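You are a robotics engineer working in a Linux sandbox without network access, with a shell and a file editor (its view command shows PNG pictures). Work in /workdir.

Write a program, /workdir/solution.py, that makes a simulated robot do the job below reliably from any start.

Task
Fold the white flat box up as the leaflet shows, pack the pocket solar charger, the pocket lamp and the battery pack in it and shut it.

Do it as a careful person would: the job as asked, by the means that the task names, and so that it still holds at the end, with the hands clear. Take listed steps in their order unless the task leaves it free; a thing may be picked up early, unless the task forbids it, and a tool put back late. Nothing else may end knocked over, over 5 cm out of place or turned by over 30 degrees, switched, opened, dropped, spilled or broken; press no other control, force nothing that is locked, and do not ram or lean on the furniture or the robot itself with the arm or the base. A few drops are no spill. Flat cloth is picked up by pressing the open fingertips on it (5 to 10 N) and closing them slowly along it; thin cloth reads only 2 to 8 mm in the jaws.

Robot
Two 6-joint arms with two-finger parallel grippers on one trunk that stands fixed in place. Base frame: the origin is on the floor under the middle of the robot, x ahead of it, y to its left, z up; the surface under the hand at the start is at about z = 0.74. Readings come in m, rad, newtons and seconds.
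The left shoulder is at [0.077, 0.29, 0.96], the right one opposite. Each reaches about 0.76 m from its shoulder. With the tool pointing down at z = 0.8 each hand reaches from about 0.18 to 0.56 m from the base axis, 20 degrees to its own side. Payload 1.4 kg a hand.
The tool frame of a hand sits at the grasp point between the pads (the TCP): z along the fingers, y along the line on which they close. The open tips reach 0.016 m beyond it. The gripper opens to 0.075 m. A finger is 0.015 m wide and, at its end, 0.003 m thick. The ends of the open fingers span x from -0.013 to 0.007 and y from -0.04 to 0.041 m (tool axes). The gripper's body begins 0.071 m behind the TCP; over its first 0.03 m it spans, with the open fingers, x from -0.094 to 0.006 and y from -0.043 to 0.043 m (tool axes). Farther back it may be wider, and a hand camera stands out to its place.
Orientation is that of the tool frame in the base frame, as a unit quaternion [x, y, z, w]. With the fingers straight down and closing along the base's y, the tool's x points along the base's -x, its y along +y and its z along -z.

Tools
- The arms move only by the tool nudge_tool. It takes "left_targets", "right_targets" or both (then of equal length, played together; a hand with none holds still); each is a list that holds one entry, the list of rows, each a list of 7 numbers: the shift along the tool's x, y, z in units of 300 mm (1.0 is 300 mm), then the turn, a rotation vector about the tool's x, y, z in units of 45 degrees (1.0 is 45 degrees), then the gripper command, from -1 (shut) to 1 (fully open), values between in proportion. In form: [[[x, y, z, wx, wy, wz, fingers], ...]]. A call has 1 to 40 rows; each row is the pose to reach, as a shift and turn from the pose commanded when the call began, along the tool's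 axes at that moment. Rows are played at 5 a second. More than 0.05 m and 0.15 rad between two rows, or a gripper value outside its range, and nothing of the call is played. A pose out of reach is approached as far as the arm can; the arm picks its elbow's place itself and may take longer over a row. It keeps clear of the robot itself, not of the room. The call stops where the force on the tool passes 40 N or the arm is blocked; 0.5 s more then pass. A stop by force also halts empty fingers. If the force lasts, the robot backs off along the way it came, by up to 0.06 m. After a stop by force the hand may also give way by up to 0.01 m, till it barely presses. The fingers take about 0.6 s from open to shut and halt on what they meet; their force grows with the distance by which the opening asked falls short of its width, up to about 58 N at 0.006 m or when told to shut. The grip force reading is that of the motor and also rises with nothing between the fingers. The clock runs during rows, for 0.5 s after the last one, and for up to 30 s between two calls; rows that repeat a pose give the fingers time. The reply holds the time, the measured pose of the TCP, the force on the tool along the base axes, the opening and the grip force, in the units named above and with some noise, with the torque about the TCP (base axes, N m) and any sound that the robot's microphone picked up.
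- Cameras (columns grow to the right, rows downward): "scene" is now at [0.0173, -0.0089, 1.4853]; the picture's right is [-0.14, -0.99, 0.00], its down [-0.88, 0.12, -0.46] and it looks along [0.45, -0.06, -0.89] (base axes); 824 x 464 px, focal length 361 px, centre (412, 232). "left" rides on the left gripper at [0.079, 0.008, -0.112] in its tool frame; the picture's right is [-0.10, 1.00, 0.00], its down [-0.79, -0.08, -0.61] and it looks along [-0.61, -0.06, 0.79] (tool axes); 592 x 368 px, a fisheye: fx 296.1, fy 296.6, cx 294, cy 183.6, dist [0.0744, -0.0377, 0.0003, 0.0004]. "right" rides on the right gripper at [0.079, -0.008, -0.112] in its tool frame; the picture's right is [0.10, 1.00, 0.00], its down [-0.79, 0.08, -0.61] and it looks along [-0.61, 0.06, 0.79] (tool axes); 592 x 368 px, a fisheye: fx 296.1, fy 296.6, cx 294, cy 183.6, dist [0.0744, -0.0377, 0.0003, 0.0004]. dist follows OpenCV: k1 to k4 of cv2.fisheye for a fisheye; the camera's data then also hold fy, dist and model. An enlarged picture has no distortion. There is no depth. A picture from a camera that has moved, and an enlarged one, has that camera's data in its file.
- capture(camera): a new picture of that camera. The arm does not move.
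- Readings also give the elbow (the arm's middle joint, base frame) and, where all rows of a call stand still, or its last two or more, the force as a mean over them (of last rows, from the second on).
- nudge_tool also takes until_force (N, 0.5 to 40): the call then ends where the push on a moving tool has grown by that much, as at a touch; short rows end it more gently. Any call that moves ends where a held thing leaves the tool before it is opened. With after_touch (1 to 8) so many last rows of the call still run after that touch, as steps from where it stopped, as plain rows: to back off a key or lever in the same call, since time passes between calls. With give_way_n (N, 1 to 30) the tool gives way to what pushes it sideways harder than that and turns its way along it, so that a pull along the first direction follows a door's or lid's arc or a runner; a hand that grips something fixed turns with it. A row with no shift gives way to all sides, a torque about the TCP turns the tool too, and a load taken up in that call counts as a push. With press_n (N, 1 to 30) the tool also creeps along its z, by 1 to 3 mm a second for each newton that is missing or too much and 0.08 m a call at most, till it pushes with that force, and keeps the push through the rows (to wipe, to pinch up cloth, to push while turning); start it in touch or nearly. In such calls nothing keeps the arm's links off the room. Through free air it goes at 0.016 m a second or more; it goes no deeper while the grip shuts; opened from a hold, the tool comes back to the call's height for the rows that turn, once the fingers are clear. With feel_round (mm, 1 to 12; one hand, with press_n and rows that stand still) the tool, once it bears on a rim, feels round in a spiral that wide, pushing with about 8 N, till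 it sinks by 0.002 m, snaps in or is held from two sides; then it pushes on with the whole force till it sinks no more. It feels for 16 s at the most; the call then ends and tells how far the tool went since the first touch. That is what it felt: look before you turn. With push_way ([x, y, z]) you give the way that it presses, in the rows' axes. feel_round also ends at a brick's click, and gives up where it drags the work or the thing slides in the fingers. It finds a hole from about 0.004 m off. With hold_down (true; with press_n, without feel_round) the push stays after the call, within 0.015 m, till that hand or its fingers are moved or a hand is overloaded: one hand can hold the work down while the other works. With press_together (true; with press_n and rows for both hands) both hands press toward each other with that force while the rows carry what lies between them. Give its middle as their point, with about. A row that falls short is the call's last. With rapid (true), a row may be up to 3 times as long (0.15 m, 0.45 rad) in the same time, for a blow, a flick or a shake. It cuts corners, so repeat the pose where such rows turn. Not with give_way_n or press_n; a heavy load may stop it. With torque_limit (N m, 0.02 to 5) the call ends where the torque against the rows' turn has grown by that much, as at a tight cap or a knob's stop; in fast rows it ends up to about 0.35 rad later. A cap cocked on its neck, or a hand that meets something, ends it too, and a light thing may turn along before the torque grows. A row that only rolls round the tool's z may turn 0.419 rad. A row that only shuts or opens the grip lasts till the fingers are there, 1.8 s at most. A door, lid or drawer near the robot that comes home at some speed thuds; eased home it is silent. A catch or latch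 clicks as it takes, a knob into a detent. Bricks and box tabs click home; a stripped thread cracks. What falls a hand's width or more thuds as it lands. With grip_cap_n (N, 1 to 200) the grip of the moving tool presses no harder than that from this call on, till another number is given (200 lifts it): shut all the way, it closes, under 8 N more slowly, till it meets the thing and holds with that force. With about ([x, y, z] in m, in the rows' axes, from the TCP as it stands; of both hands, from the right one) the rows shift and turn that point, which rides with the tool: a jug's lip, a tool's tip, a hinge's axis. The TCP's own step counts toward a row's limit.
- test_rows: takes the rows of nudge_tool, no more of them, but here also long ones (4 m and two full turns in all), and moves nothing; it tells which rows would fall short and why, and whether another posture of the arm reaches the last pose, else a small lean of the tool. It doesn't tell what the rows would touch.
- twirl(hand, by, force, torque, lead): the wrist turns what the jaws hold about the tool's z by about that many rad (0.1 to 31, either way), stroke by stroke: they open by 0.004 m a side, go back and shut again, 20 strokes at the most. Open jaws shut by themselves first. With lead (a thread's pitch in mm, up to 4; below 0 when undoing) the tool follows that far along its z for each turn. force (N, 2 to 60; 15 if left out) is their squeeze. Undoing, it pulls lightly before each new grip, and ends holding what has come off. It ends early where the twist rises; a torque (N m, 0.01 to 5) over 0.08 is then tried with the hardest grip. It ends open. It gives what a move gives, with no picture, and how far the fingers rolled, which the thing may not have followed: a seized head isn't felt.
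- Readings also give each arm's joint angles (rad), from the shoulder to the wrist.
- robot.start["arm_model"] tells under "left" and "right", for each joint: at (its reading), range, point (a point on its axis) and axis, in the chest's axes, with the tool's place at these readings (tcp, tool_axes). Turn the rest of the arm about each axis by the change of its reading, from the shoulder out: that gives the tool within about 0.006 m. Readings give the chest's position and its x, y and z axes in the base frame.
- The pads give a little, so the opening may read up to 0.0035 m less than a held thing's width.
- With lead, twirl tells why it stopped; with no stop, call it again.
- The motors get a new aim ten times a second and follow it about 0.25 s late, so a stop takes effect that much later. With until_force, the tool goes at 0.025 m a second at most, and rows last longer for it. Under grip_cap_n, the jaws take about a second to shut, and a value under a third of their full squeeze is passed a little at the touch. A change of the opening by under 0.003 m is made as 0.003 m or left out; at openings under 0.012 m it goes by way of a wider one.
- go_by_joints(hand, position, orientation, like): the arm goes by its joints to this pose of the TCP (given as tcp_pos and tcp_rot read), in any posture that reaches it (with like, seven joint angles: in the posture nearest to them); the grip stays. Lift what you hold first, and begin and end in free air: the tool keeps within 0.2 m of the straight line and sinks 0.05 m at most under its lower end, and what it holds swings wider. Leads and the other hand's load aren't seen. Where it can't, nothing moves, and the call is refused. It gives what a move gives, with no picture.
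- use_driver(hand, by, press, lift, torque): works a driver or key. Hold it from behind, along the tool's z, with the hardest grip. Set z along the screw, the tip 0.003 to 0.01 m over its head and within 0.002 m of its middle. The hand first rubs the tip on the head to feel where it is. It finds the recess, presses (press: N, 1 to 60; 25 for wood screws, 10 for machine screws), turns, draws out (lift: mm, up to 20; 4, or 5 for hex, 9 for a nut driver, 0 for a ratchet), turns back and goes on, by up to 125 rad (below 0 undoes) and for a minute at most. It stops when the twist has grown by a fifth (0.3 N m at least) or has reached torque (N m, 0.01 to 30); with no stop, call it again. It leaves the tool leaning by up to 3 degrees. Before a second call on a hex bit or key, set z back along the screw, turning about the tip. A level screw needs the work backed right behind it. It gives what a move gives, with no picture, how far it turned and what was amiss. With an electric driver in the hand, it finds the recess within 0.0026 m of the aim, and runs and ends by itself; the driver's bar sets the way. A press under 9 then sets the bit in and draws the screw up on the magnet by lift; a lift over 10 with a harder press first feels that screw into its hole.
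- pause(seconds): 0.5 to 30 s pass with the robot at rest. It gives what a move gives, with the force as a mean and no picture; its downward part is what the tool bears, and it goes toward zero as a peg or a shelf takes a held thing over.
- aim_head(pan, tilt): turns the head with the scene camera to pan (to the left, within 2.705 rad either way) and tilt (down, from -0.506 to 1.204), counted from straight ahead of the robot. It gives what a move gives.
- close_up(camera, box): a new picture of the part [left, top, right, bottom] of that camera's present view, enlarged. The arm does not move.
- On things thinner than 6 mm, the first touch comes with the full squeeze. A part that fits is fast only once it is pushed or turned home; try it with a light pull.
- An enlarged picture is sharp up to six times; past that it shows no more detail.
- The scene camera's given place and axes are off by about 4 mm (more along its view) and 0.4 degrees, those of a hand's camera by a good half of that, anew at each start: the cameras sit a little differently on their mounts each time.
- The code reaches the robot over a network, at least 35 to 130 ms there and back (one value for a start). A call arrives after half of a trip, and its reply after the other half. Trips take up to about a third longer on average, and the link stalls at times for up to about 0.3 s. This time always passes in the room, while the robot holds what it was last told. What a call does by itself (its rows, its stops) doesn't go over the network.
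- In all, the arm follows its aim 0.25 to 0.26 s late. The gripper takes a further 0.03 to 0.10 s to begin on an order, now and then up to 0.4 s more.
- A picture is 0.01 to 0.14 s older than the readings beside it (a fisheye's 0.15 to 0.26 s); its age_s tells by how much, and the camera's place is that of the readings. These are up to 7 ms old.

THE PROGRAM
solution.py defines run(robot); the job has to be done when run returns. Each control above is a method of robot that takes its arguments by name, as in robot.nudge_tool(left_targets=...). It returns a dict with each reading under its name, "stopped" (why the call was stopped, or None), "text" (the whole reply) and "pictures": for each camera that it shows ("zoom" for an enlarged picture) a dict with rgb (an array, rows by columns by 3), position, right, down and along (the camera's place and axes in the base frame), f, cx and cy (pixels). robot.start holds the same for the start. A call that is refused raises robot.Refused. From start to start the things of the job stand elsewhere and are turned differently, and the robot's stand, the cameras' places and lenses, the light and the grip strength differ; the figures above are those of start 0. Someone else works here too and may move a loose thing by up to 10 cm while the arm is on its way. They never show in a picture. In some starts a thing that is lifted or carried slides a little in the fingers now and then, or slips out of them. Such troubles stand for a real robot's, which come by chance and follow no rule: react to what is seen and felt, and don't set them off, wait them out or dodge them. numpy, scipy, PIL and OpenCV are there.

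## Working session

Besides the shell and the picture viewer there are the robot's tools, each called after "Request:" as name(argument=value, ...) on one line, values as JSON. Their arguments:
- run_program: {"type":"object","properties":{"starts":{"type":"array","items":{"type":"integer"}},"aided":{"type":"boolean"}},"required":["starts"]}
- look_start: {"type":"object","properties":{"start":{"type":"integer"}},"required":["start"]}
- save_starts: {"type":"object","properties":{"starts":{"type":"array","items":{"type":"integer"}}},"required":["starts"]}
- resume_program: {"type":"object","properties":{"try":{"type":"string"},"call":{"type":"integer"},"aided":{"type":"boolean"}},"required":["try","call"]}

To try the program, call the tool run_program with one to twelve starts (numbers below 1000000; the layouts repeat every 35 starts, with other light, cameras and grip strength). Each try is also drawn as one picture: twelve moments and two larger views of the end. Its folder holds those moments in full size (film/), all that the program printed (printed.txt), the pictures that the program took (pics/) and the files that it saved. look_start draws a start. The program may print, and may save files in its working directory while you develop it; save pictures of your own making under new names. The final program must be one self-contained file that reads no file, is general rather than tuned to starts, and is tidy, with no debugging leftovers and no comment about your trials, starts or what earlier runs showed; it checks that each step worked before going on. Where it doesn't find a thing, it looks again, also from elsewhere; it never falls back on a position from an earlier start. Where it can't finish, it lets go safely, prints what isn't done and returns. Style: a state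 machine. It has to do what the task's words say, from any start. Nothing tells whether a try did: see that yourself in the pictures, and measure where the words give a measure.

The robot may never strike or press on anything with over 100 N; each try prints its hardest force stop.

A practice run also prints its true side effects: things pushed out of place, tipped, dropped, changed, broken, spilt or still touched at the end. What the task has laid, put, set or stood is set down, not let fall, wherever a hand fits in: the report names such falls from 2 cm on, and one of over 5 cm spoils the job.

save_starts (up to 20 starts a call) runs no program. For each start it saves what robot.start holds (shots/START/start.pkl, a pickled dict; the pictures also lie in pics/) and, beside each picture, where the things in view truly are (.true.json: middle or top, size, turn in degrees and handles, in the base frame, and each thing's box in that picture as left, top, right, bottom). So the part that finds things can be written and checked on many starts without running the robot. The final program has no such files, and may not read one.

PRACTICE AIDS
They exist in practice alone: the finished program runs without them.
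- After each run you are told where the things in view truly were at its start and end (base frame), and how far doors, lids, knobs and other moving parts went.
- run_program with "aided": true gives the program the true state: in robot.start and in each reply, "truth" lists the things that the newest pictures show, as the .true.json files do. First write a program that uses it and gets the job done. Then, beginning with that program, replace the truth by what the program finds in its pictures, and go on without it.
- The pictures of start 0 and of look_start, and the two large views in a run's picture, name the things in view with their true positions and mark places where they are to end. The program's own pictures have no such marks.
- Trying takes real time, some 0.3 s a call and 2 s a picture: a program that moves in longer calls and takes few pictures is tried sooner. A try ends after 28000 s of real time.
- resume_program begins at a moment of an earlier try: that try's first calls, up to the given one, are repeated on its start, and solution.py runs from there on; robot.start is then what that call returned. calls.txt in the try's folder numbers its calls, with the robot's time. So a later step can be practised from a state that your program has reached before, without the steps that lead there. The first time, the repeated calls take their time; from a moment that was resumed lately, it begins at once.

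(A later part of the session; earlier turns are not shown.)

View /workdir/pics/194_tray.png

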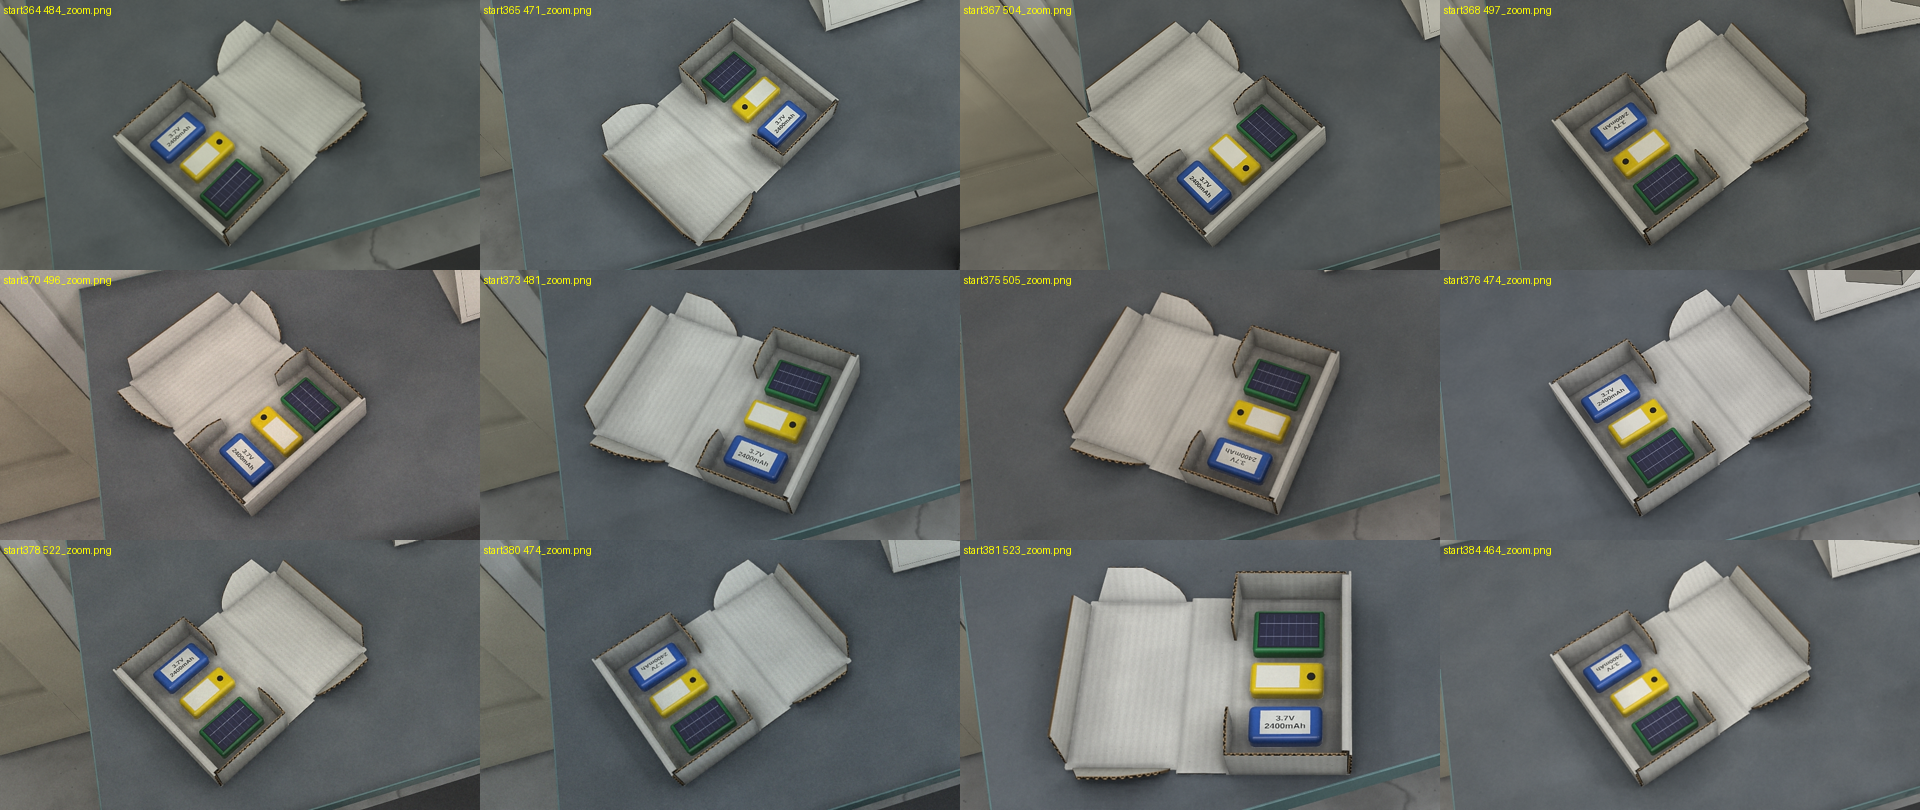

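View /workdir/pics/194_end.png

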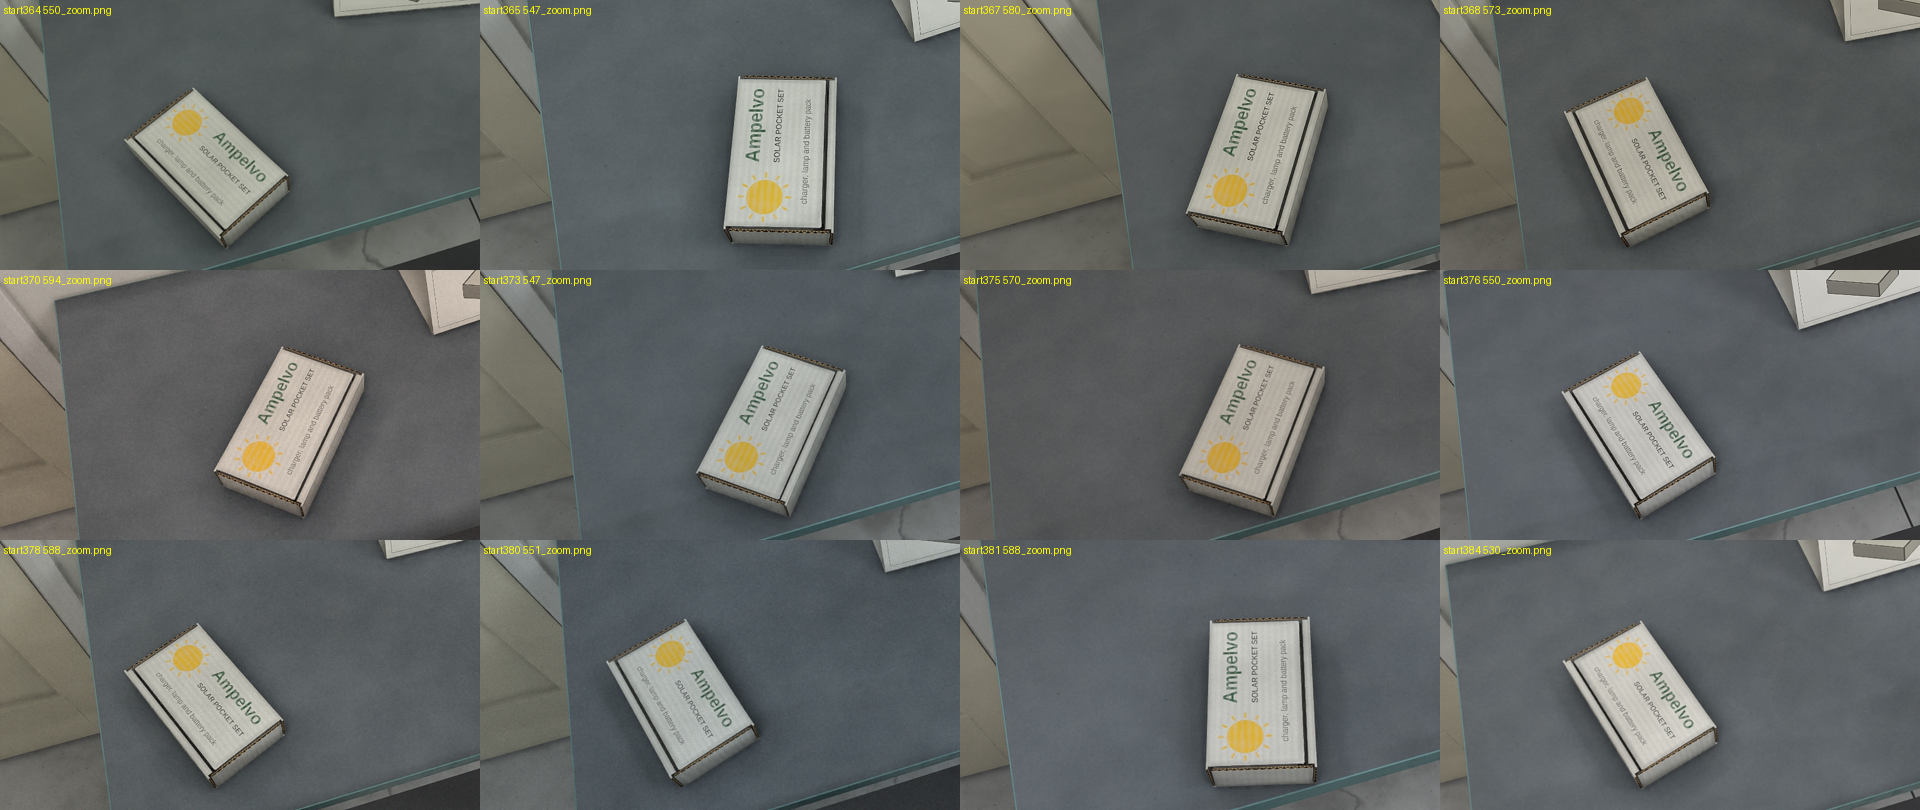

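Request:
run_program(starts=[389,393,394,395,397,398,401,407,409,412,414,418])

```text
start 389: the program ran to its end; ended at 1093 s after 534 calls; force stops 0; side effects: none; picture: runs/195_start389/film.png
truly, at the start (base frame, m): white flat box middle [0.452, -0.299, 0.741], turned 149.0 degrees; pocket solar charger middle [0.345, 0.033, 0.748], turned -172.0 degrees; white flat box inside top [0.451, -0.301, 0.743], turned 149.0 degrees; pocket lamp middle [0.5, -0.009, 0.749], turned -72.0 degrees; battery pack middle [0.69, -0.032, 0.749], turned 150.0 degrees; white flat box right side middle [0.35, -0.239, 0.741], turned to 0.0 degrees (shut 90.0, open 0.0); white flat box right back ear middle [0.31, -0.306, 0.741], turned to 0.0 degrees (shut 90.0, open 0.0); white flat box right front ear middle [0.391, -0.168, 0.741], turned to -0.0 degrees (shut 90.0, open 0.0); white flat box right lid wing middle [0.28, -0.378, 0.741], turned to 0.0 degrees (shut 90.0, open 0.0); white flat box back wall middle [0.412, -0.368, 0.741], turned to -0.0 degrees (shut 90.0, open 0.0); white flat box front wall middle [0.493, -0.231, 0.741], turned to -0.0 degrees (shut 90.0, open 0.0); white flat box wall top middle [0.506, -0.209, 0.741], turned to -0.0 degrees (shut 90.0, open 0.0); white flat box lid middle [0.374, -0.431, 0.741], turned to -0.0 degrees (shut 90.0, open 0.0); white flat box inner wall middle [0.519, -0.187, 0.741], turned to -0.0 degrees (shut 90.0, open 0.0); white flat box lid flap middle [0.338, -0.491, 0.741], turned to 0.0 degrees (shut 90.0, open 0.0); white flat box left side middle [0.555, -0.36, 0.741], turned to 0.0 degrees (shut 90.0, open 0.0)
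truly, at the end (base frame, m): white flat box middle [0.421, -0.128, 0.741], turned -24.0 degrees; pocket solar charger middle [0.468, -0.146, 0.751], turned 156.0 degrees; white flat box inside top [0.422, -0.126, 0.743], turned -24.0 degrees; pocket lamp middle [0.417, -0.121, 0.752], turned -23.0 degrees; battery pack middle [0.368, -0.104, 0.752], turned 155.0 degrees; white flat box wall top middle [0.399, -0.176, 0.787], turned to 89.8 degrees (shut 90.0, open 0.0); white flat box front wall middle [0.398, -0.179, 0.764], turned to 89.3 degrees (shut 90.0, open 0.0); white flat box inner wall middle [0.401, -0.173, 0.764], turned to 89.3 degrees (shut 90.0, open 0.0); white flat box left front ear middle [0.337, -0.148, 0.764], turned to 89.6 degrees (shut 90.0, open 0.0); white flat box lid flap middle [0.402, -0.17, 0.762], turned to 86.2 degrees (shut 90.0, open 0.0); white flat box right front ear middle [0.461, -0.204, 0.764], turned to 89.6 degrees (shut 90.0, open 0.0); white flat box lid middle [0.424, -0.123, 0.783], turned to 93.8 degrees (shut 90.0, open 0.0); white flat box left side middle [0.334, -0.088, 0.764], turned to 89.8 degrees (shut 90.0, open 0.0); white flat box left lid wing middle [0.339, -0.086, 0.767], turned to 87.6 degrees (shut 90.0, open 0.0); white flat box right side middle [0.509, -0.168, 0.764], turned to 89.7 degrees (shut 90.0, open 0.0); white flat box right lid wing middle [0.507, -0.163, 0.767], turned to 87.6 degrees (shut 90.0, open 0.0)
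truly, parts that move: white flat box right side turns from 90 (shut) to 0 (open) degrees: 0 at the start, -1.3 to 144.6 on the way, 89.7 at the end; white flat box right back ear turns from 90 (shut) to 0 (open) degrees: 0 at the start, -23.6 to 152.5 on the way, 90.3 at the end; white flat box right front ear turns from 90 (shut) to 0 (open) degrees: -0 at the start, -23.6 to 151.7 on the way, 89.6 at the end; white flat box right lid wing turns from 90 (shut) to 0 (open) degrees: 0 at the start, 0 to 107.1 on the way, 87.6 at the end; white flat box back wall turns from 90 (shut) to 0 (open) degrees: -0 at the start, -4 to 90.6 on the way, 89.7 at the end; white flat box front wall turns from 90 (shut) to 0 (open) degrees: -0 at the start, -1.2 to 91.1 on the way, 89.3 at the end; white flat box wall top turns from 90 (shut) to 0 (open) degrees: -0 at the start, -0 to 98.5 on the way, 89.8 at the end; white flat box lid turns from 90 (shut) to 0 (open) degrees: -0 at the start, -4.5 to 93.8 on the way, 93.8 at the end
While in 'shift': the battery pack seems to have been moved.
While in 'pack': the lamp seems to have been moved.
The box is folded, packed and shut.

start 393: the program ran to its end; ended at 1118 s after 517 calls; force stops 0; side effects: none; picture: runs/195_start393/film.png
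truly, at the start (base frame, m): white flat box middle [0.376, -0.032, 0.741], turned -157.0 degrees; pocket solar charger middle [0.495, 0.146, 0.748], turned 69.0 degrees; white flat box inside top [0.376, -0.033, 0.743], turned -157.0 degrees; pocket lamp middle [0.345, 0.189, 0.749], turned 14.0 degrees; battery pack middle [0.622, 0.161, 0.749], turned -71.0 degrees; white flat box right side middle [0.266, -0.079, 0.741], turned to 0.0 degrees (shut 90.0, open 0.0); white flat box right front ear middle [0.234, -0.004, 0.741], turned to -0.0 degrees (shut 90.0, open 0.0); white flat box right back ear middle [0.298, -0.151, 0.741], turned to 0.0 degrees (shut 90.0, open 0.0); white flat box inner wall middle [0.324, 0.088, 0.741], turned to -0.0 degrees (shut 90.0, open 0.0); white flat box front wall middle [0.344, 0.041, 0.741], turned to -0.0 degrees (shut 90.0, open 0.0); white flat box back wall middle [0.407, -0.105, 0.741], turned to -0.0 degrees (shut 90.0, open 0.0); white flat box left front ear middle [0.453, 0.09, 0.741], turned to -0.0 degrees (shut 90.0, open 0.0); white flat box wall top middle [0.334, 0.065, 0.741], turned to -0.0 degrees (shut 90.0, open 0.0); white flat box right lid wing middle [0.338, -0.218, 0.741], turned to 0.0 degrees (shut 90.0, open 0.0); white flat box lid middle [0.437, -0.173, 0.741], turned to -0.0 degrees (shut 90.0, open 0.0); white flat box left side middle [0.485, 0.015, 0.741], turned to 0.0 degrees (shut 90.0, open 0.0)
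truly, at the end (base frame, m): white flat box middle [0.378, -0.058, 0.741], turned -157.0 degrees; white flat box inside top [0.379, -0.06, 0.743], turned -157.0 degrees; battery pack middle [0.43, -0.036, 0.752], turned -157.0 degrees; red plug middle [0.277, -0.732, 0.746], turned 0.0 degrees; white flat box right back ear middle [0.334, -0.135, 0.764], turned to 89.4 degrees (shut 90.0, open 0.0); green plug middle [0.307, -0.797, 0.746], turned 0.0 degrees; white flat box right lid wing middle [0.295, -0.099, 0.767], turned to 87.7 degrees (shut 90.0, open 0.0); white flat box right side middle [0.29, -0.096, 0.764], turned to 90.1 degrees (shut 90.0, open 0.0); box leaflet middle [0.642, -0.437, 0.873], turned -90.0 degrees; white flat box back wall middle [0.401, -0.111, 0.764], turned to 87.8 degrees (shut 90.0, open 0.0); white flat box lid middle [0.381, -0.064, 0.784], turned to 95.2 degrees (shut 90.0, open 0.0)
truly, parts that move: white flat box right side turns from 90 (shut) to 0 (open) degrees: 0 at the start, -1.8 to 146.5 on the way, 90.1 at the end; white flat box right front ear turns from 90 (shut) to 0 (open) degrees: -0 at the start, -27.9 to 150.8 on the way, 89.6 at the end; white flat box right back ear turns from 90 (shut) to 0 (open) degrees: 0 at the start, -27.9 to 151.7 on the way, 89.4 at the end; white flat box inner wall turns from 90 (shut) to 0 (open) degrees: -0 at the start, -0 to 108.3 on the way, 89.7 at the end; white flat box front wall turns from 90 (shut) to 0 (open) degrees: -0 at the start, -0 to 91 on the way, 89.4 at the end; white flat box back wall turns from 90 (shut) to 0 (open) degrees: -0 at the start, -3.4 to 90.6 on the way, 87.8 at the end; white flat box left front ear turns from 90 (shut) to 0 (open) degrees: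 -0 at the start, -20.3 to 151.7 on the way, 89.6 at the end; white flat box wall top turns from 90 (shut) to 0 (open) degrees: -0 at the start, -0 to 98.5 on the way, 89.4 at the end
While in 'haul': the right jaws read 35.7 mm.
The box is folded, packed and shut.

start 394: the program ran to its end; ended at 1075 s after 528 calls; force stops 0; side effects: none; picture: runs/195_start394/film.png
truly, at the start (base frame, m): white flat box middle [0.536, -0.249, 0.741], turned 138.0 degrees; pocket solar charger middle [0.377, -0.073, 0.748], turned 75.0 degrees; white flat box inside top [0.535, -0.25, 0.743], turned 138.0 degrees; pocket lamp middle [0.569, 0.028, 0.749], turned 121.0 degrees; battery pack middle [0.676, 0.02, 0.749], turned 105.0 degrees; white flat box right back ear middle [0.395, -0.227, 0.741], turned to 0.0 degrees (shut 90.0, open 0.0); white flat box right lid wing middle [0.351, -0.292, 0.741], turned to 0.0 degrees (shut 90.0, open 0.0); white flat box right side middle [0.448, -0.169, 0.741], turned to 0.0 degrees (shut 90.0, open 0.0); white flat box back wall middle [0.483, -0.308, 0.741], turned to -0.0 degrees (shut 90.0, open 0.0); white flat box right front ear middle [0.503, -0.108, 0.741], turned to -0.0 degrees (shut 90.0, open 0.0); white flat box lid middle [0.433, -0.362, 0.741], turned to -0.0 degrees (shut 90.0, open 0.0); white flat box lid flap middle [0.386, -0.414, 0.741], turned to 0.0 degrees (shut 90.0, open 0.0); white flat box front wall middle [0.589, -0.19, 0.741], turned to -0.0 degrees (shut 90.0, open 0.0); white flat box wall top middle [0.607, -0.171, 0.741], turned to -0.0 degrees (shut 90.0, open 0.0); white flat box inner wall middle [0.624, -0.152, 0.741], turned to -0.0 degrees (shut 90.0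, open 0.0); white flat box left lid wing middle [0.511, -0.437, 0.741], turned to 0.0 degrees (shut 90.0, open 0.0)
truly, at the end (base frame, m): white flat box middle [0.405, -0.125, 0.741], turned -30.0 degrees; pocket solar charger middle [0.449, -0.15, 0.751], turned 150.0 degrees; white flat box inside top [0.406, -0.124, 0.743], turned -30.0 degrees; pocket lamp middle [0.4, -0.124, 0.752], turned 150.0 degrees; battery pack middle [0.359, -0.094, 0.752], turned 150.0 degrees; white flat box wall top middle [0.379, -0.172, 0.786], turned to 91.7 degrees (shut 90.0, open 0.0); white flat box front wall middle [0.377, -0.175, 0.764], turned to 89.4 degrees (shut 90.0, open 0.0); white flat box inner wall middle [0.381, -0.168, 0.764], turned to 87.4 degrees (shut 90.0, open 0.0); white flat box lid flap middle [0.383, -0.165, 0.762], turned to 85.0 degrees (shut 90.0, open 0.0); white flat box left front ear middle [0.32, -0.138, 0.764], turned to 89.6 degrees (shut 90.0, open 0.0); white flat box lid middle [0.408, -0.12, 0.783], turned to 94.8 degrees (shut 90.0, open 0.0); white flat box right side middle [0.489, -0.173, 0.764], turned to 89.8 degrees (shut 90.0, open 0.0); white flat box right lid wing middle [0.488, -0.167, 0.767], turned to 87.6 degrees (shut 90.0, open 0.0); white flat box left side middle [0.321, -0.077, 0.764], turned to 89.8 degrees (shut 90.0, open 0.0); white flat box left lid wing middle [0.327, -0.075, 0.767], turned to 87.6 degrees (shut 90.0, open 0.0)
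truly, parts that move: white flat box right back ear turns from 90 (shut) to 0 (open) degrees: 0 at the start, -25.3 to 151.9 on the way, 89 at the end; white flat box right lid wing turns from 90 (shut) to 0 (open) degrees: 0 at the start, 0 to 105.1 on the way, 87.6 at the end; white flat box right side turns from 90 (shut) to 0 (open) degrees: 0 at the start, -0.8 to 145.3 on the way, 89.8 at the end; white flat box back wall turns from 90 (shut) to 0 (open) degrees: -0 at the start, -5.1 to 90.6 on the way, 88.7 at the end; white flat box right front ear turns from 90 (shut) to 0 (open) degrees: -0 at the start, -25.3 to 151.2 on the way, 89.6 at the end; white flat box lid turns from 90 (shut) to 0 (open) degrees: -0 at the start, -5.5 to 94.8 on the way, 94.8 at the end; white flat box lid flap turns from 90 (shut) to 0 (open) degrees: 0 at the start, 0 to 138.3 on the way, 85 at the end; white flat box front wall turns from 90 (shut) to 0 (open) degrees: -0 at the start, -0 to 90.8 on the way, 89.4 at the end
While in 'shift': the battery pack seems to have been moved.
While in 'shift': the battery pack seems to have been moved.
The box is folded, packed and shut.

start 395: the program ran to its end; ended at 1031 s after 514 calls; force stops 0; side effects: none; picture: runs/195_start395/film.png
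truly, at the start (base frame, m): white flat box middle [0.401, -0.139, 0.741], turned 122.0 degrees; pocket solar charger middle [0.273, 0.037, 0.748], turned -132.0 degrees; white flat box inside top [0.4, -0.14, 0.743], turned 122.0 degrees; pocket lamp middle [0.422, 0.102, 0.749], turned 75.0 degrees; battery pack middle [0.606, 0.047, 0.749], turned -133.0 degrees; white flat box back wall middle [0.334, -0.181, 0.741], turned to -0.0 degrees (shut 90.0, open 0.0); white flat box lid middle [0.271, -0.219, 0.741], turned to -0.0 degrees (shut 90.0, open 0.0); white flat box left back ear middle [0.396, -0.282, 0.741], turned to 0.0 degrees (shut 90.0, open 0.0); white flat box left side middle [0.464, -0.241, 0.741], turned to 0.0 degrees (shut 90.0, open 0.0); white flat box right back ear middle [0.272, -0.079, 0.741], turned to 0.0 degrees (shut 90.0, open 0.0); white flat box left lid wing middle [0.325, -0.313, 0.741], turned to 0.0 degrees (shut 90.0, open 0.0); white flat box front wall middle [0.469, -0.098, 0.741], turned to -0.0 degrees (shut 90.0, open 0.0); white flat box right side middle [0.339, -0.038, 0.741], turned to 0.0 degrees (shut 90.0, open 0.0); white flat box right lid wing middle [0.212, -0.129, 0.741], turned to 0.0 degrees (shut 90.0, open 0.0); white flat box lid flap middle [0.211, -0.256, 0.741], turned to 0.0 degrees (shut 90.0, open 0.0); white flat box wall top middle [0.491, -0.084, 0.741], turned to -0.0 degrees (shut 90.0, open 0.0)
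truly, at the end (base frame, m): white flat box middle [0.365, -0.058, 0.741], turned -170.0 degrees; white flat box inside top [0.366, -0.06, 0.743], turned -170.0 degrees; battery pack middle [0.423, -0.051, 0.752], turned -170.0 degrees; white flat box right back ear middle [0.305, -0.123, 0.764], turned to 89.4 degrees (shut 90.0, open 0.0); box leaflet middle [0.632, -0.535, 0.873], turned -85.0 degrees; white flat box back wall middle [0.376, -0.115, 0.764], turned to 87.2 degrees (shut 90.0, open 0.0); white flat box right lid wing middle [0.275, -0.079, 0.77], turned to 87.5 degrees (shut 90.0, open 0.0); white flat box right side middle [0.27, -0.075, 0.764], turned to 89.5 degrees (shut 90.0, open 0.0); red plug middle [0.277, -0.832, 0.746], turned 0.0 degrees; yellow plug middle [0.337, -0.827, 0.746], turned 0.0 degrees; white flat box lid middle [0.367, -0.065, 0.786], turned to 93.4 degrees (shut 90.0, open 0.0); white flat box left back ear middle [0.445, -0.098, 0.764], turned to 89.4 degrees (shut 90.0, open 0.0)
truly, parts that move: white flat box back wall turns from 90 (shut) to 0 (open) degrees: -0 at the start, -4.4 to 90.6 on the way, 87.2 at the end; white flat box lid turns from 90 (shut) to 0 (open) degrees: -0 at the start, -4.4 to 93.4 on the way, 93.4 at the end; white flat box left back ear turns from 90 (shut) to 0 (open) degrees: 0 at the start, -27 to 151.6 on the way, 89.4 at the end; white flat box left side turns from 90 (shut) to 0 (open) degrees: 0 at the start, -0.2 to 145.9 on the way, 89.3 at the end; white flat box right back ear turns from 90 (shut) to 0 (open) degrees: 0 at the start, -64 to 151.8 on the way, 89.4 at the end; white flat box left lid wing turns from 90 (shut) to 0 (open) degrees: 0 at the start, 0 to 107.4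 on the way, 87.5 at the end; white flat box front wall turns from 90 (shut) to 0 (open) degrees: -0 at the start, -0 to 90.6 on the way, 89.4 at the end; white flat box right side turns from 90 (shut) to 0 (open) degrees: 0 at the start, 0 to 156.6 on the way, 89.5 at the end
While in 'fold': the left jaws read 35.5 mm.
The box is folded, packed and shut.

start 397: the program ran to its end; ended at 1206 s after 545 calls; force stops 0; side effects: none; picture: runs/195_start397/film.png
truly, at the start (base frame, m): white flat box middle [0.457, -0.005, 0.741], turned 171.0 degrees; pocket solar charger middle [0.279, 0.152, 0.748], turned 134.0 degrees; white flat box inside top [0.457, -0.007, 0.743], turned 171.0 degrees; pocket lamp middle [0.417, 0.199, 0.749], turned -160.0 degrees; battery pack middle [0.616, 0.133, 0.749], turned 63.0 degrees; white flat box right lid wing middle [0.326, -0.142, 0.741], turned to 0.0 degrees (shut 90.0, open 0.0); white flat box right back ear middle [0.327, -0.064, 0.741], turned to 0.0 degrees (shut 90.0, open 0.0); white flat box lid middle [0.433, -0.157, 0.741], turned to -0.0 degrees (shut 90.0, open 0.0); white flat box back wall middle [0.445, -0.084, 0.741], turned to -0.0 degrees (shut 90.0, open 0.0); white flat box right side middle [0.34, 0.014, 0.741], turned to 0.0 degrees (shut 90.0, open 0.0); white flat box lid flap middle [0.422, -0.225, 0.741], turned to 0.0 degrees (shut 90.0, open 0.0); white flat box right front ear middle [0.353, 0.094, 0.741], turned to -0.0 degrees (shut 90.0, open 0.0); white flat box inner wall middle [0.478, 0.124, 0.741], turned to -0.0 degrees (shut 90.0, open 0.0); white flat box wall top middle [0.474, 0.099, 0.741], turned to -0.0 degrees (shut 90.0, open 0.0);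 white flat box left lid wing middle [0.539, -0.176, 0.741], turned to 0.0 degrees (shut 90.0, open 0.0); white flat box front wall middle [0.47, 0.073, 0.741], turned to -0.0 degrees (shut 90.0, open 0.0)
truly, at the end (base frame, m): white flat box middle [0.403, -0.116, 0.741], turned -36.0 degrees; pocket solar charger middle [0.279, 0.152, 0.748], turned 134.0 degrees; white flat box inside top [0.404, -0.115, 0.743], turned -36.0 degrees; pocket lamp middle [0.417, 0.199, 0.749], turned -160.0 degrees; battery pack middle [0.616, 0.133, 0.749], turned 63.0 degrees; red plug middle [0.277, -0.732, 0.746], turned 0.0 degrees; white flat box inner wall middle [0.327, -0.222, 0.742], turned to -0.0 degrees (shut 90.0, open 0.0); yellow plug middle [0.337, -0.727, 0.746], turned 0.0 degrees; white flat box wall top middle [0.342, -0.202, 0.742], turned to 0.1 degrees (shut 90.0, open 0.0); box leaflet middle [0.6, -0.49, 0.873], turned -88.0 degrees; white plug middle [0.397, -0.747, 0.746], turned 0.0 degrees; white flat box right front ear middle [0.428, -0.202, 0.767], turned to 86.4 degrees (shut 90.0, open 0.0); white flat box front wall middle [0.357, -0.181, 0.742], turned to 0.1 degrees (shut 90.0, open 0.0); white flat box left front ear middle [0.313, -0.119, 0.768], turned to 87.4 degrees (shut 90.0, open 0.0); white flat box right side middle [0.483, -0.174, 0.764], turned to 83.9 degrees (shut 90.0, open 0.0)
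truly, parts that move: white flat box right lid wing turns from 90 (shut) to 0 (open) degrees: 0 at the start, 0 to 0.3 on the way, 0.3 at the end; white flat box right back ear turns from 90 (shut) to 0 (open) degrees: 0 at the start, -25.7 to 151.6 on the way, 86.9 at the end; white flat box lid turns from 90 (shut) to 0 (open) degrees: -0 at the start, -0.1 to 2.2 on the way, -0 at the end; white flat box back wall turns from 90 (shut) to 0 (open) degrees: -0 at the start, -4 to 0.4 on the way, 0.1 at the end; white flat box right side turns from 90 (shut) to 0 (open) degrees: 0 at the start, -1 to 145.4 on the way, 83.9 at the end; white flat box lid flap turns from 90 (shut) to 0 (open) degrees: 0 at the start, 0 to 0 on the way, -0 at the end; white flat box right front ear turns from 90 (shut) to 0 (open) degrees: -0 at the start, -25.7 to 150.8 on the way, 86.4 at the end; white flat box inner wall turns from 90 (shut) to 0 (open) degrees: -0 at the start, -0 to 0.1 on the way, -0 at the end
Not done: roll the front wall over and lock it; bend up the right wing; bend up the left wing; bend up the flap; pack the solar charger; pack the lamp; pack the battery pack; shut the lid; press the front wall home.

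start 398: the program ran to its end; ended at 1172 s after 576 calls; force stops 0; side effects: none; picture: runs/195_start398/film.png
truly, at the start (base frame, m): white flat box middle [0.486, -0.004, 0.741], turned 99.0 degrees; pocket solar charger middle [0.274, 0.141, 0.748], turned -154.0 degrees; white flat box inside top [0.484, -0.004, 0.743], turned 99.0 degrees; pocket lamp middle [0.38, 0.198, 0.749], turned 78.0 degrees; battery pack middle [0.519, 0.233, 0.749], turned -55.0 degrees; white flat box lid flap middle [0.266, -0.04, 0.741], turned to 0.0 degrees (shut 90.0, open 0.0); white flat box right back ear middle [0.389, 0.101, 0.741], turned to 0.0 degrees (shut 90.0, open 0.0); white flat box right lid wing middle [0.315, 0.078, 0.741], turned to 0.0 degrees (shut 90.0, open 0.0); white flat box lid middle [0.335, -0.028, 0.741], turned to -0.0 degrees (shut 90.0, open 0.0); white flat box left lid wing middle [0.349, -0.136, 0.741], turned to 0.0 degrees (shut 90.0, open 0.0); white flat box right side middle [0.467, 0.114, 0.741], turned to 0.0 degrees (shut 90.0, open 0.0); white flat box back wall middle [0.408, -0.016, 0.741], turned to -0.0 degrees (shut 90.0, open 0.0); white flat box left back ear middle [0.427, -0.134, 0.741], turned to 0.0 degrees (shut 90.0, open 0.0); white flat box right front ear middle [0.547, 0.127, 0.741], turned to -0.0 degrees (shut 90.0, open 0.0); white flat box left side middle [0.505, -0.121, 0.741], turned to 0.0 degrees (shut 90.0, open 0.0); white flat box front wall middle [0.564, 0.009, 0.741], turned to -0.0 degrees (shut 90.0, open 0.0)
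truly, at the end (base frame, m): white flat box middle [0.365, 0.022, 0.741], turned -15.0 degrees; white flat box inside top [0.366, 0.024, 0.743], turned -15.0 degrees; battery pack middle [0.316, 0.042, 0.752], turned 165.0 degrees; red plug middle [0.277, -0.682, 0.746], turned 0.0 degrees; yellow plug middle [0.337, -0.677, 0.746], turned 0.0 degrees; white plug middle [0.397, -0.697, 0.746], turned 0.0 degrees; green plug middle [0.307, -0.747, 0.746], turned 0.0 degrees; box leaflet middle [0.583, -0.397, 0.873], turned -86.0 degrees; white flat box back wall middle [0.381, 0.078, 0.764], turned to 87.3 degrees (shut 90.0, open 0.0); white flat box left lid wing middle [0.277, 0.051, 0.77], turned to 87.5 degrees (shut 90.0, open 0.0)
truly, parts that move: white flat box lid flap turns from 90 (shut) to 0 (open) degrees: 0 at the start, 0 to 139 on the way, 86.3 at the end; white flat box right back ear turns from 90 (shut) to 0 (open) degrees: 0 at the start, -25 to 152 on the way, 89.1 at the end; white flat box right lid wing turns from 90 (shut) to 0 (open) degrees: 0 at the start, 0 to 105.7 on the way, 87.5 at the end; white flat box lid turns from 90 (shut) to 0 (open) degrees: -0 at the start, -4.4 to 93.3 on the way, 93.3 at the end; white flat box left lid wing turns from 90 (shut) to 0 (open) degrees: 0 at the start, 0 to 107.3 on the way, 87.5 at the end; white flat box right side turns from 90 (shut) to 0 (open) degrees: 0 at the start, -0.7 to 145.2 on the way, 89.3 at the end; white flat box back wall turns from 90 (shut) to 0 (open) degrees: -0 at the start, -4.3 to 90.6 on the way, 87.3 at the end; white flat box left back ear turns from 90 (shut) to 0 (open) degrees: 0 at the start, -19.6 to 151.9 on the way, 89.4 at the end
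While in 'shift': the solar charger has slipped from the fingers.
While in 'fold': the left jaws read 0.0 mm.
The box is folded, packed and shut.

start 401: the program ran to its end; ended at 1009 s after 490 calls; force stops 0; side effects: none; picture: runs/195_start401/film.png
truly, at the start (base frame, m): white flat box middle [0.44, -0.086, 0.741], turned 151.0 degrees; pocket solar charger middle [0.249, 0.091, 0.748], turned -83.0 degrees; white flat box inside top [0.439, -0.088, 0.743], turned 151.0 degrees; pocket lamp middle [0.355, 0.171, 0.749], turned -170.0 degrees; battery pack middle [0.469, 0.128, 0.749], turned -107.0 degrees; white flat box right back ear middle [0.297, -0.096, 0.741], turned to 0.0 degrees (shut 90.0, open 0.0); white flat box right side middle [0.336, -0.027, 0.741], turned to 0.0 degrees (shut 90.0, open 0.0); white flat box right lid wing middle [0.269, -0.168, 0.741], turned to 0.0 degrees (shut 90.0, open 0.0); white flat box right front ear middle [0.376, 0.044, 0.741], turned to -0.0 degrees (shut 90.0, open 0.0); white flat box back wall middle [0.401, -0.155, 0.741], turned to -0.0 degrees (shut 90.0, open 0.0); white flat box lid middle [0.364, -0.22, 0.741], turned to -0.0 degrees (shut 90.0, open 0.0); white flat box lid flap middle [0.33, -0.28, 0.741], turned to 0.0 degrees (shut 90.0, open 0.0); white flat box inner wall middle [0.504, 0.028, 0.741], turned to -0.0 degrees (shut 90.0, open 0.0); white flat box front wall middle [0.479, -0.017, 0.741], turned to -0.0 degrees (shut 90.0, open 0.0); white flat box wall top middle [0.491, 0.005, 0.741], turned to -0.0 degrees (shut 90.0, open 0.0); white flat box left back ear middle [0.504, -0.213, 0.741], turned to 0.0 degrees (shut 90.0, open 0.0)
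truly, at the end (base frame, m): white flat box middle [0.349, -0.071, 0.741], turned -169.0 degrees; pocket solar charger middle [0.301, -0.085, 0.751], turned -167.0 degrees; white flat box inside top [0.35, -0.072, 0.743], turned -169.0 degrees; pocket lamp middle [0.355, -0.073, 0.752], turned -169.0 degrees; battery pack middle [0.405, -0.065, 0.752], turned -170.0 degrees; yellow plug middle [0.287, -0.727, 0.746], turned 0.0 degrees; red plug middle [0.227, -0.732, 0.746], turned 0.0 degrees; box leaflet middle [0.593, -0.47, 0.873], turned -89.0 degrees; white flat box right back ear middle [0.29, -0.137, 0.764], turned to 89.3 degrees (shut 90.0, open 0.0); green plug middle [0.257, -0.797, 0.746], turned 0.0 degrees; blue plug middle [0.317, -0.792, 0.746], turned 0.0 degrees; white flat box back wall middle [0.361, -0.127, 0.764], turned to 87.2 degrees (shut 90.0, open 0.0); white flat box right lid wing middle [0.259, -0.094, 0.77], turned to 87.5 degrees (shut 90.0, open 0.0); white flat box right side middle [0.255, -0.09, 0.764], turned to 89.2 degrees (shut 90.0, open 0.0); white flat box lid middle [0.351, -0.078, 0.786], turned to 93.2 degrees (shut 90.0, open 0.0); white flat box left back ear middle [0.43, -0.109, 0.764], turned to 89.3 degrees (shut 90.0, open 0.0)
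truly, parts that move: white flat box right back ear turns from 90 (shut) to 0 (open) degrees: 0 at the start, -28 to 151.6 on the way, 89.3 at the end; white flat box right side turns from 90 (shut) to 0 (open) degrees: 0 at the start, -1.6 to 146.8 on the way, 89.2 at the end; white flat box right lid wing turns from 90 (shut) to 0 (open) degrees: 0 at the start, 0 to 104 on the way, 87.5 at the end; white flat box right front ear turns from 90 (shut) to 0 (open) degrees: -0 at the start, -28 to 151.2 on the way, 89.6 at the end; white flat box back wall turns from 90 (shut) to 0 (open) degrees: -0 at the start, -2.6 to 90.6 on the way, 87.2 at the end; white flat box lid turns from 90 (shut) to 0 (open) degrees: -0 at the start, -4.3 to 93.2 on the way, 93.2 at the end; white flat box lid flap turns from 90 (shut) to 0 (open) degrees: 0 at the start, 0 to 138 on the way, 86.4 at the end; white flat box inner wall turns from 90 (shut) to 0 (open) degrees: -0 at the start, -0 to 104.6 on the way, 88.4 at the end
The box is folded, packed and shut.

start 407: the program ran to its end; ended at 1262 s after 667 calls; force stops 2, the hardest at 40 N; side effects: none; picture: runs/195_start407/film.png
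truly, at the start (base frame, m): white flat box middle [0.235, -0.312, 0.741], turned -135.0 degrees; pocket solar charger middle [0.291, -0.014, 0.748], turned -126.0 degrees; white flat box inside top [0.236, -0.313, 0.743], turned -135.0 degrees; pocket lamp middle [0.368, -0.118, 0.749], turned 148.0 degrees; battery pack middle [0.444, -0.228, 0.749], turned 156.0 degrees; white flat box left side middle [0.32, -0.228, 0.741], turned to 0.0 degrees (shut 90.0, open 0.0); white flat box back wall middle [0.291, -0.368, 0.741], turned to -0.0 degrees (shut 90.0, open 0.0); white flat box front wall middle [0.179, -0.256, 0.741], turned to -0.0 degrees (shut 90.0, open 0.0); white flat box left back ear middle [0.375, -0.284, 0.741], turned to 0.0 degrees (shut 90.0, open 0.0); white flat box left front ear middle [0.262, -0.17, 0.741], turned to -0.0 degrees (shut 90.0, open 0.0); white flat box wall top middle [0.161, -0.237, 0.741], turned to -0.0 degrees (shut 90.0, open 0.0); white flat box inner wall middle [0.143, -0.219, 0.741], turned to -0.0 degrees (shut 90.0, open 0.0); white flat box lid middle [0.343, -0.421, 0.741], turned to -0.0 degrees (shut 90.0, open 0.0); white flat box right side middle [0.15, -0.396, 0.741], turned to 0.0 degrees (shut 90.0, open 0.0); white flat box left lid wing middle [0.421, -0.346, 0.741], turned to 0.0 degrees (shut 90.0, open 0.0); white flat box right back ear middle [0.206, -0.452, 0.741], turned to 0.0 degrees (shut 90.0, open 0.0)
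truly, at the end (base frame, m): white flat box middle [0.352, -0.19, 0.741], turned -27.0 degrees; pocket solar charger middle [0.404, -0.211, 0.751], turned -27.0 degrees; white flat box inside top [0.353, -0.189, 0.743], turned -27.0 degrees; pocket lamp middle [0.354, -0.188, 0.752], turned 152.0 degrees; battery pack middle [0.304, -0.163, 0.752], turned -27.0 degrees; white flat box wall top middle [0.327, -0.238, 0.787], turned to 89.4 degrees (shut 90.0, open 0.0); white flat box front wall middle [0.326, -0.241, 0.764], turned to 89.3 degrees (shut 90.0, open 0.0); box leaflet middle [0.062, -0.683, 0.873], turned -126.0 degrees; white flat box right front ear middle [0.388, -0.269, 0.764], turned to 89.6 degrees (shut 90.0, open 0.0); white flat box inner wall middle [0.329, -0.235, 0.764], turned to 89.7 degrees (shut 90.0, open 0.0); white flat box lid flap middle [0.331, -0.231, 0.762], turned to 84.2 degrees (shut 90.0, open 0.0); white flat box left front ear middle [0.267, -0.207, 0.764], turned to 89.6 degrees (shut 90.0, open 0.0); white flat box lid middle [0.355, -0.185, 0.783], turned to 95.5 degrees (shut 90.0, open 0.0); white flat box right side middle [0.438, -0.235, 0.764], turned to 89.8 degrees (shut 90.0, open 0.0); white flat box right lid wing middle [0.436, -0.228, 0.767], turned to 87.6 degrees (shut 90.0, open 0.0); white flat box left side middle [0.266, -0.146, 0.764], turned to 90.0 degrees (shut 90.0, open 0.0)
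truly, parts that move: white flat box left side turns from 90 (shut) to 0 (open) degrees: 0 at the start, -0.7 to 149.7 on the way, 90 at the end; white flat box back wall turns from 90 (shut) to 0 (open) degrees: -0 at the start, -4.7 to 90.6 on the way, 88.1 at the end; white flat box front wall turns from 90 (shut) to 0 (open) degrees: -0 at the start, -0 to 90.7 on the way, 89.3 at the end; white flat box left back ear turns from 90 (shut) to 0 (open) degrees: 0 at the start, -39.8 to 150.9 on the way, 89.4 at the end; white flat box left front ear turns from 90 (shut) to 0 (open) degrees: -0 at the start, -39.9 to 151.4 on the way, 89.6 at the end; white flat box wall top turns from 90 (shut) to 0 (open) degrees: -0 at the start, -0 to 98.2 on the way, 89.4 at the end; white flat box inner wall turns from 90 (shut) to 0 (open) degrees: -0 at the start, -0 to 102.1 on the way, 89.7 at the end; white flat box lid turns from 90 (shut) to 0 (open) degrees: -0 at the start, -5.5 to 95.5 on the way, 95.5 at the end
While in 'shift': the lamp seems to have been moved.
While in 'haul': stopped in row 10 (right hand): the force on the tool passed its limit at 40 N (the readings are from after the stop); the commanded pose is now the measured one.
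While in 'choose': no place for the box is within reach.
The box is folded, packed and shut.

start 409: the program ran to its end; ended at 991 s after 485 calls; force stops 1, the hardest at 40 N; side effects: none; picture: runs/195_start409/film.png
truly, at the start (base frame, m): white flat box middle [0.406, -0.22, 0.741], turned -61.0 degrees; pocket solar charger middle [0.33, 0.025, 0.748], turned 148.0 degrees; white flat box inside top [0.407, -0.219, 0.743], turned -61.0 degrees; pocket lamp middle [0.441, 0.027, 0.749], turned 23.0 degrees; battery pack middle [0.584, 0.058, 0.749], turned 152.0 degrees; white flat box left front ear middle [0.276, -0.157, 0.741], turned to -0.0 degrees (shut 90.0, open 0.0); white flat box left side middle [0.347, -0.116, 0.741], turned to 0.0 degrees (shut 90.0, open 0.0); white flat box front wall middle [0.337, -0.259, 0.741], turned to -0.0 degrees (shut 90.0, open 0.0); white flat box wall top middle [0.314, -0.272, 0.741], turned to -0.0 degrees (shut 90.0, open 0.0); white flat box inner wall middle [0.292, -0.284, 0.741], turned to -0.0 degrees (shut 90.0, open 0.0); white flat box left back ear middle [0.416, -0.078, 0.741], turned to 0.0 degrees (shut 90.0, open 0.0); white flat box back wall middle [0.475, -0.181, 0.741], turned to -0.0 degrees (shut 90.0, open 0.0); white flat box right front ear middle [0.393, -0.364, 0.741], turned to -0.0 degrees (shut 90.0, open 0.0); white flat box right side middle [0.464, -0.324, 0.741], turned to 0.0 degrees (shut 90.0, open 0.0); white flat box left lid wing middle [0.489, -0.05, 0.741], turned to 0.0 degrees (shut 90.0, open 0.0); white flat box lid middle [0.54, -0.145, 0.741], turned to -0.0 degrees (shut 90.0, open 0.0)
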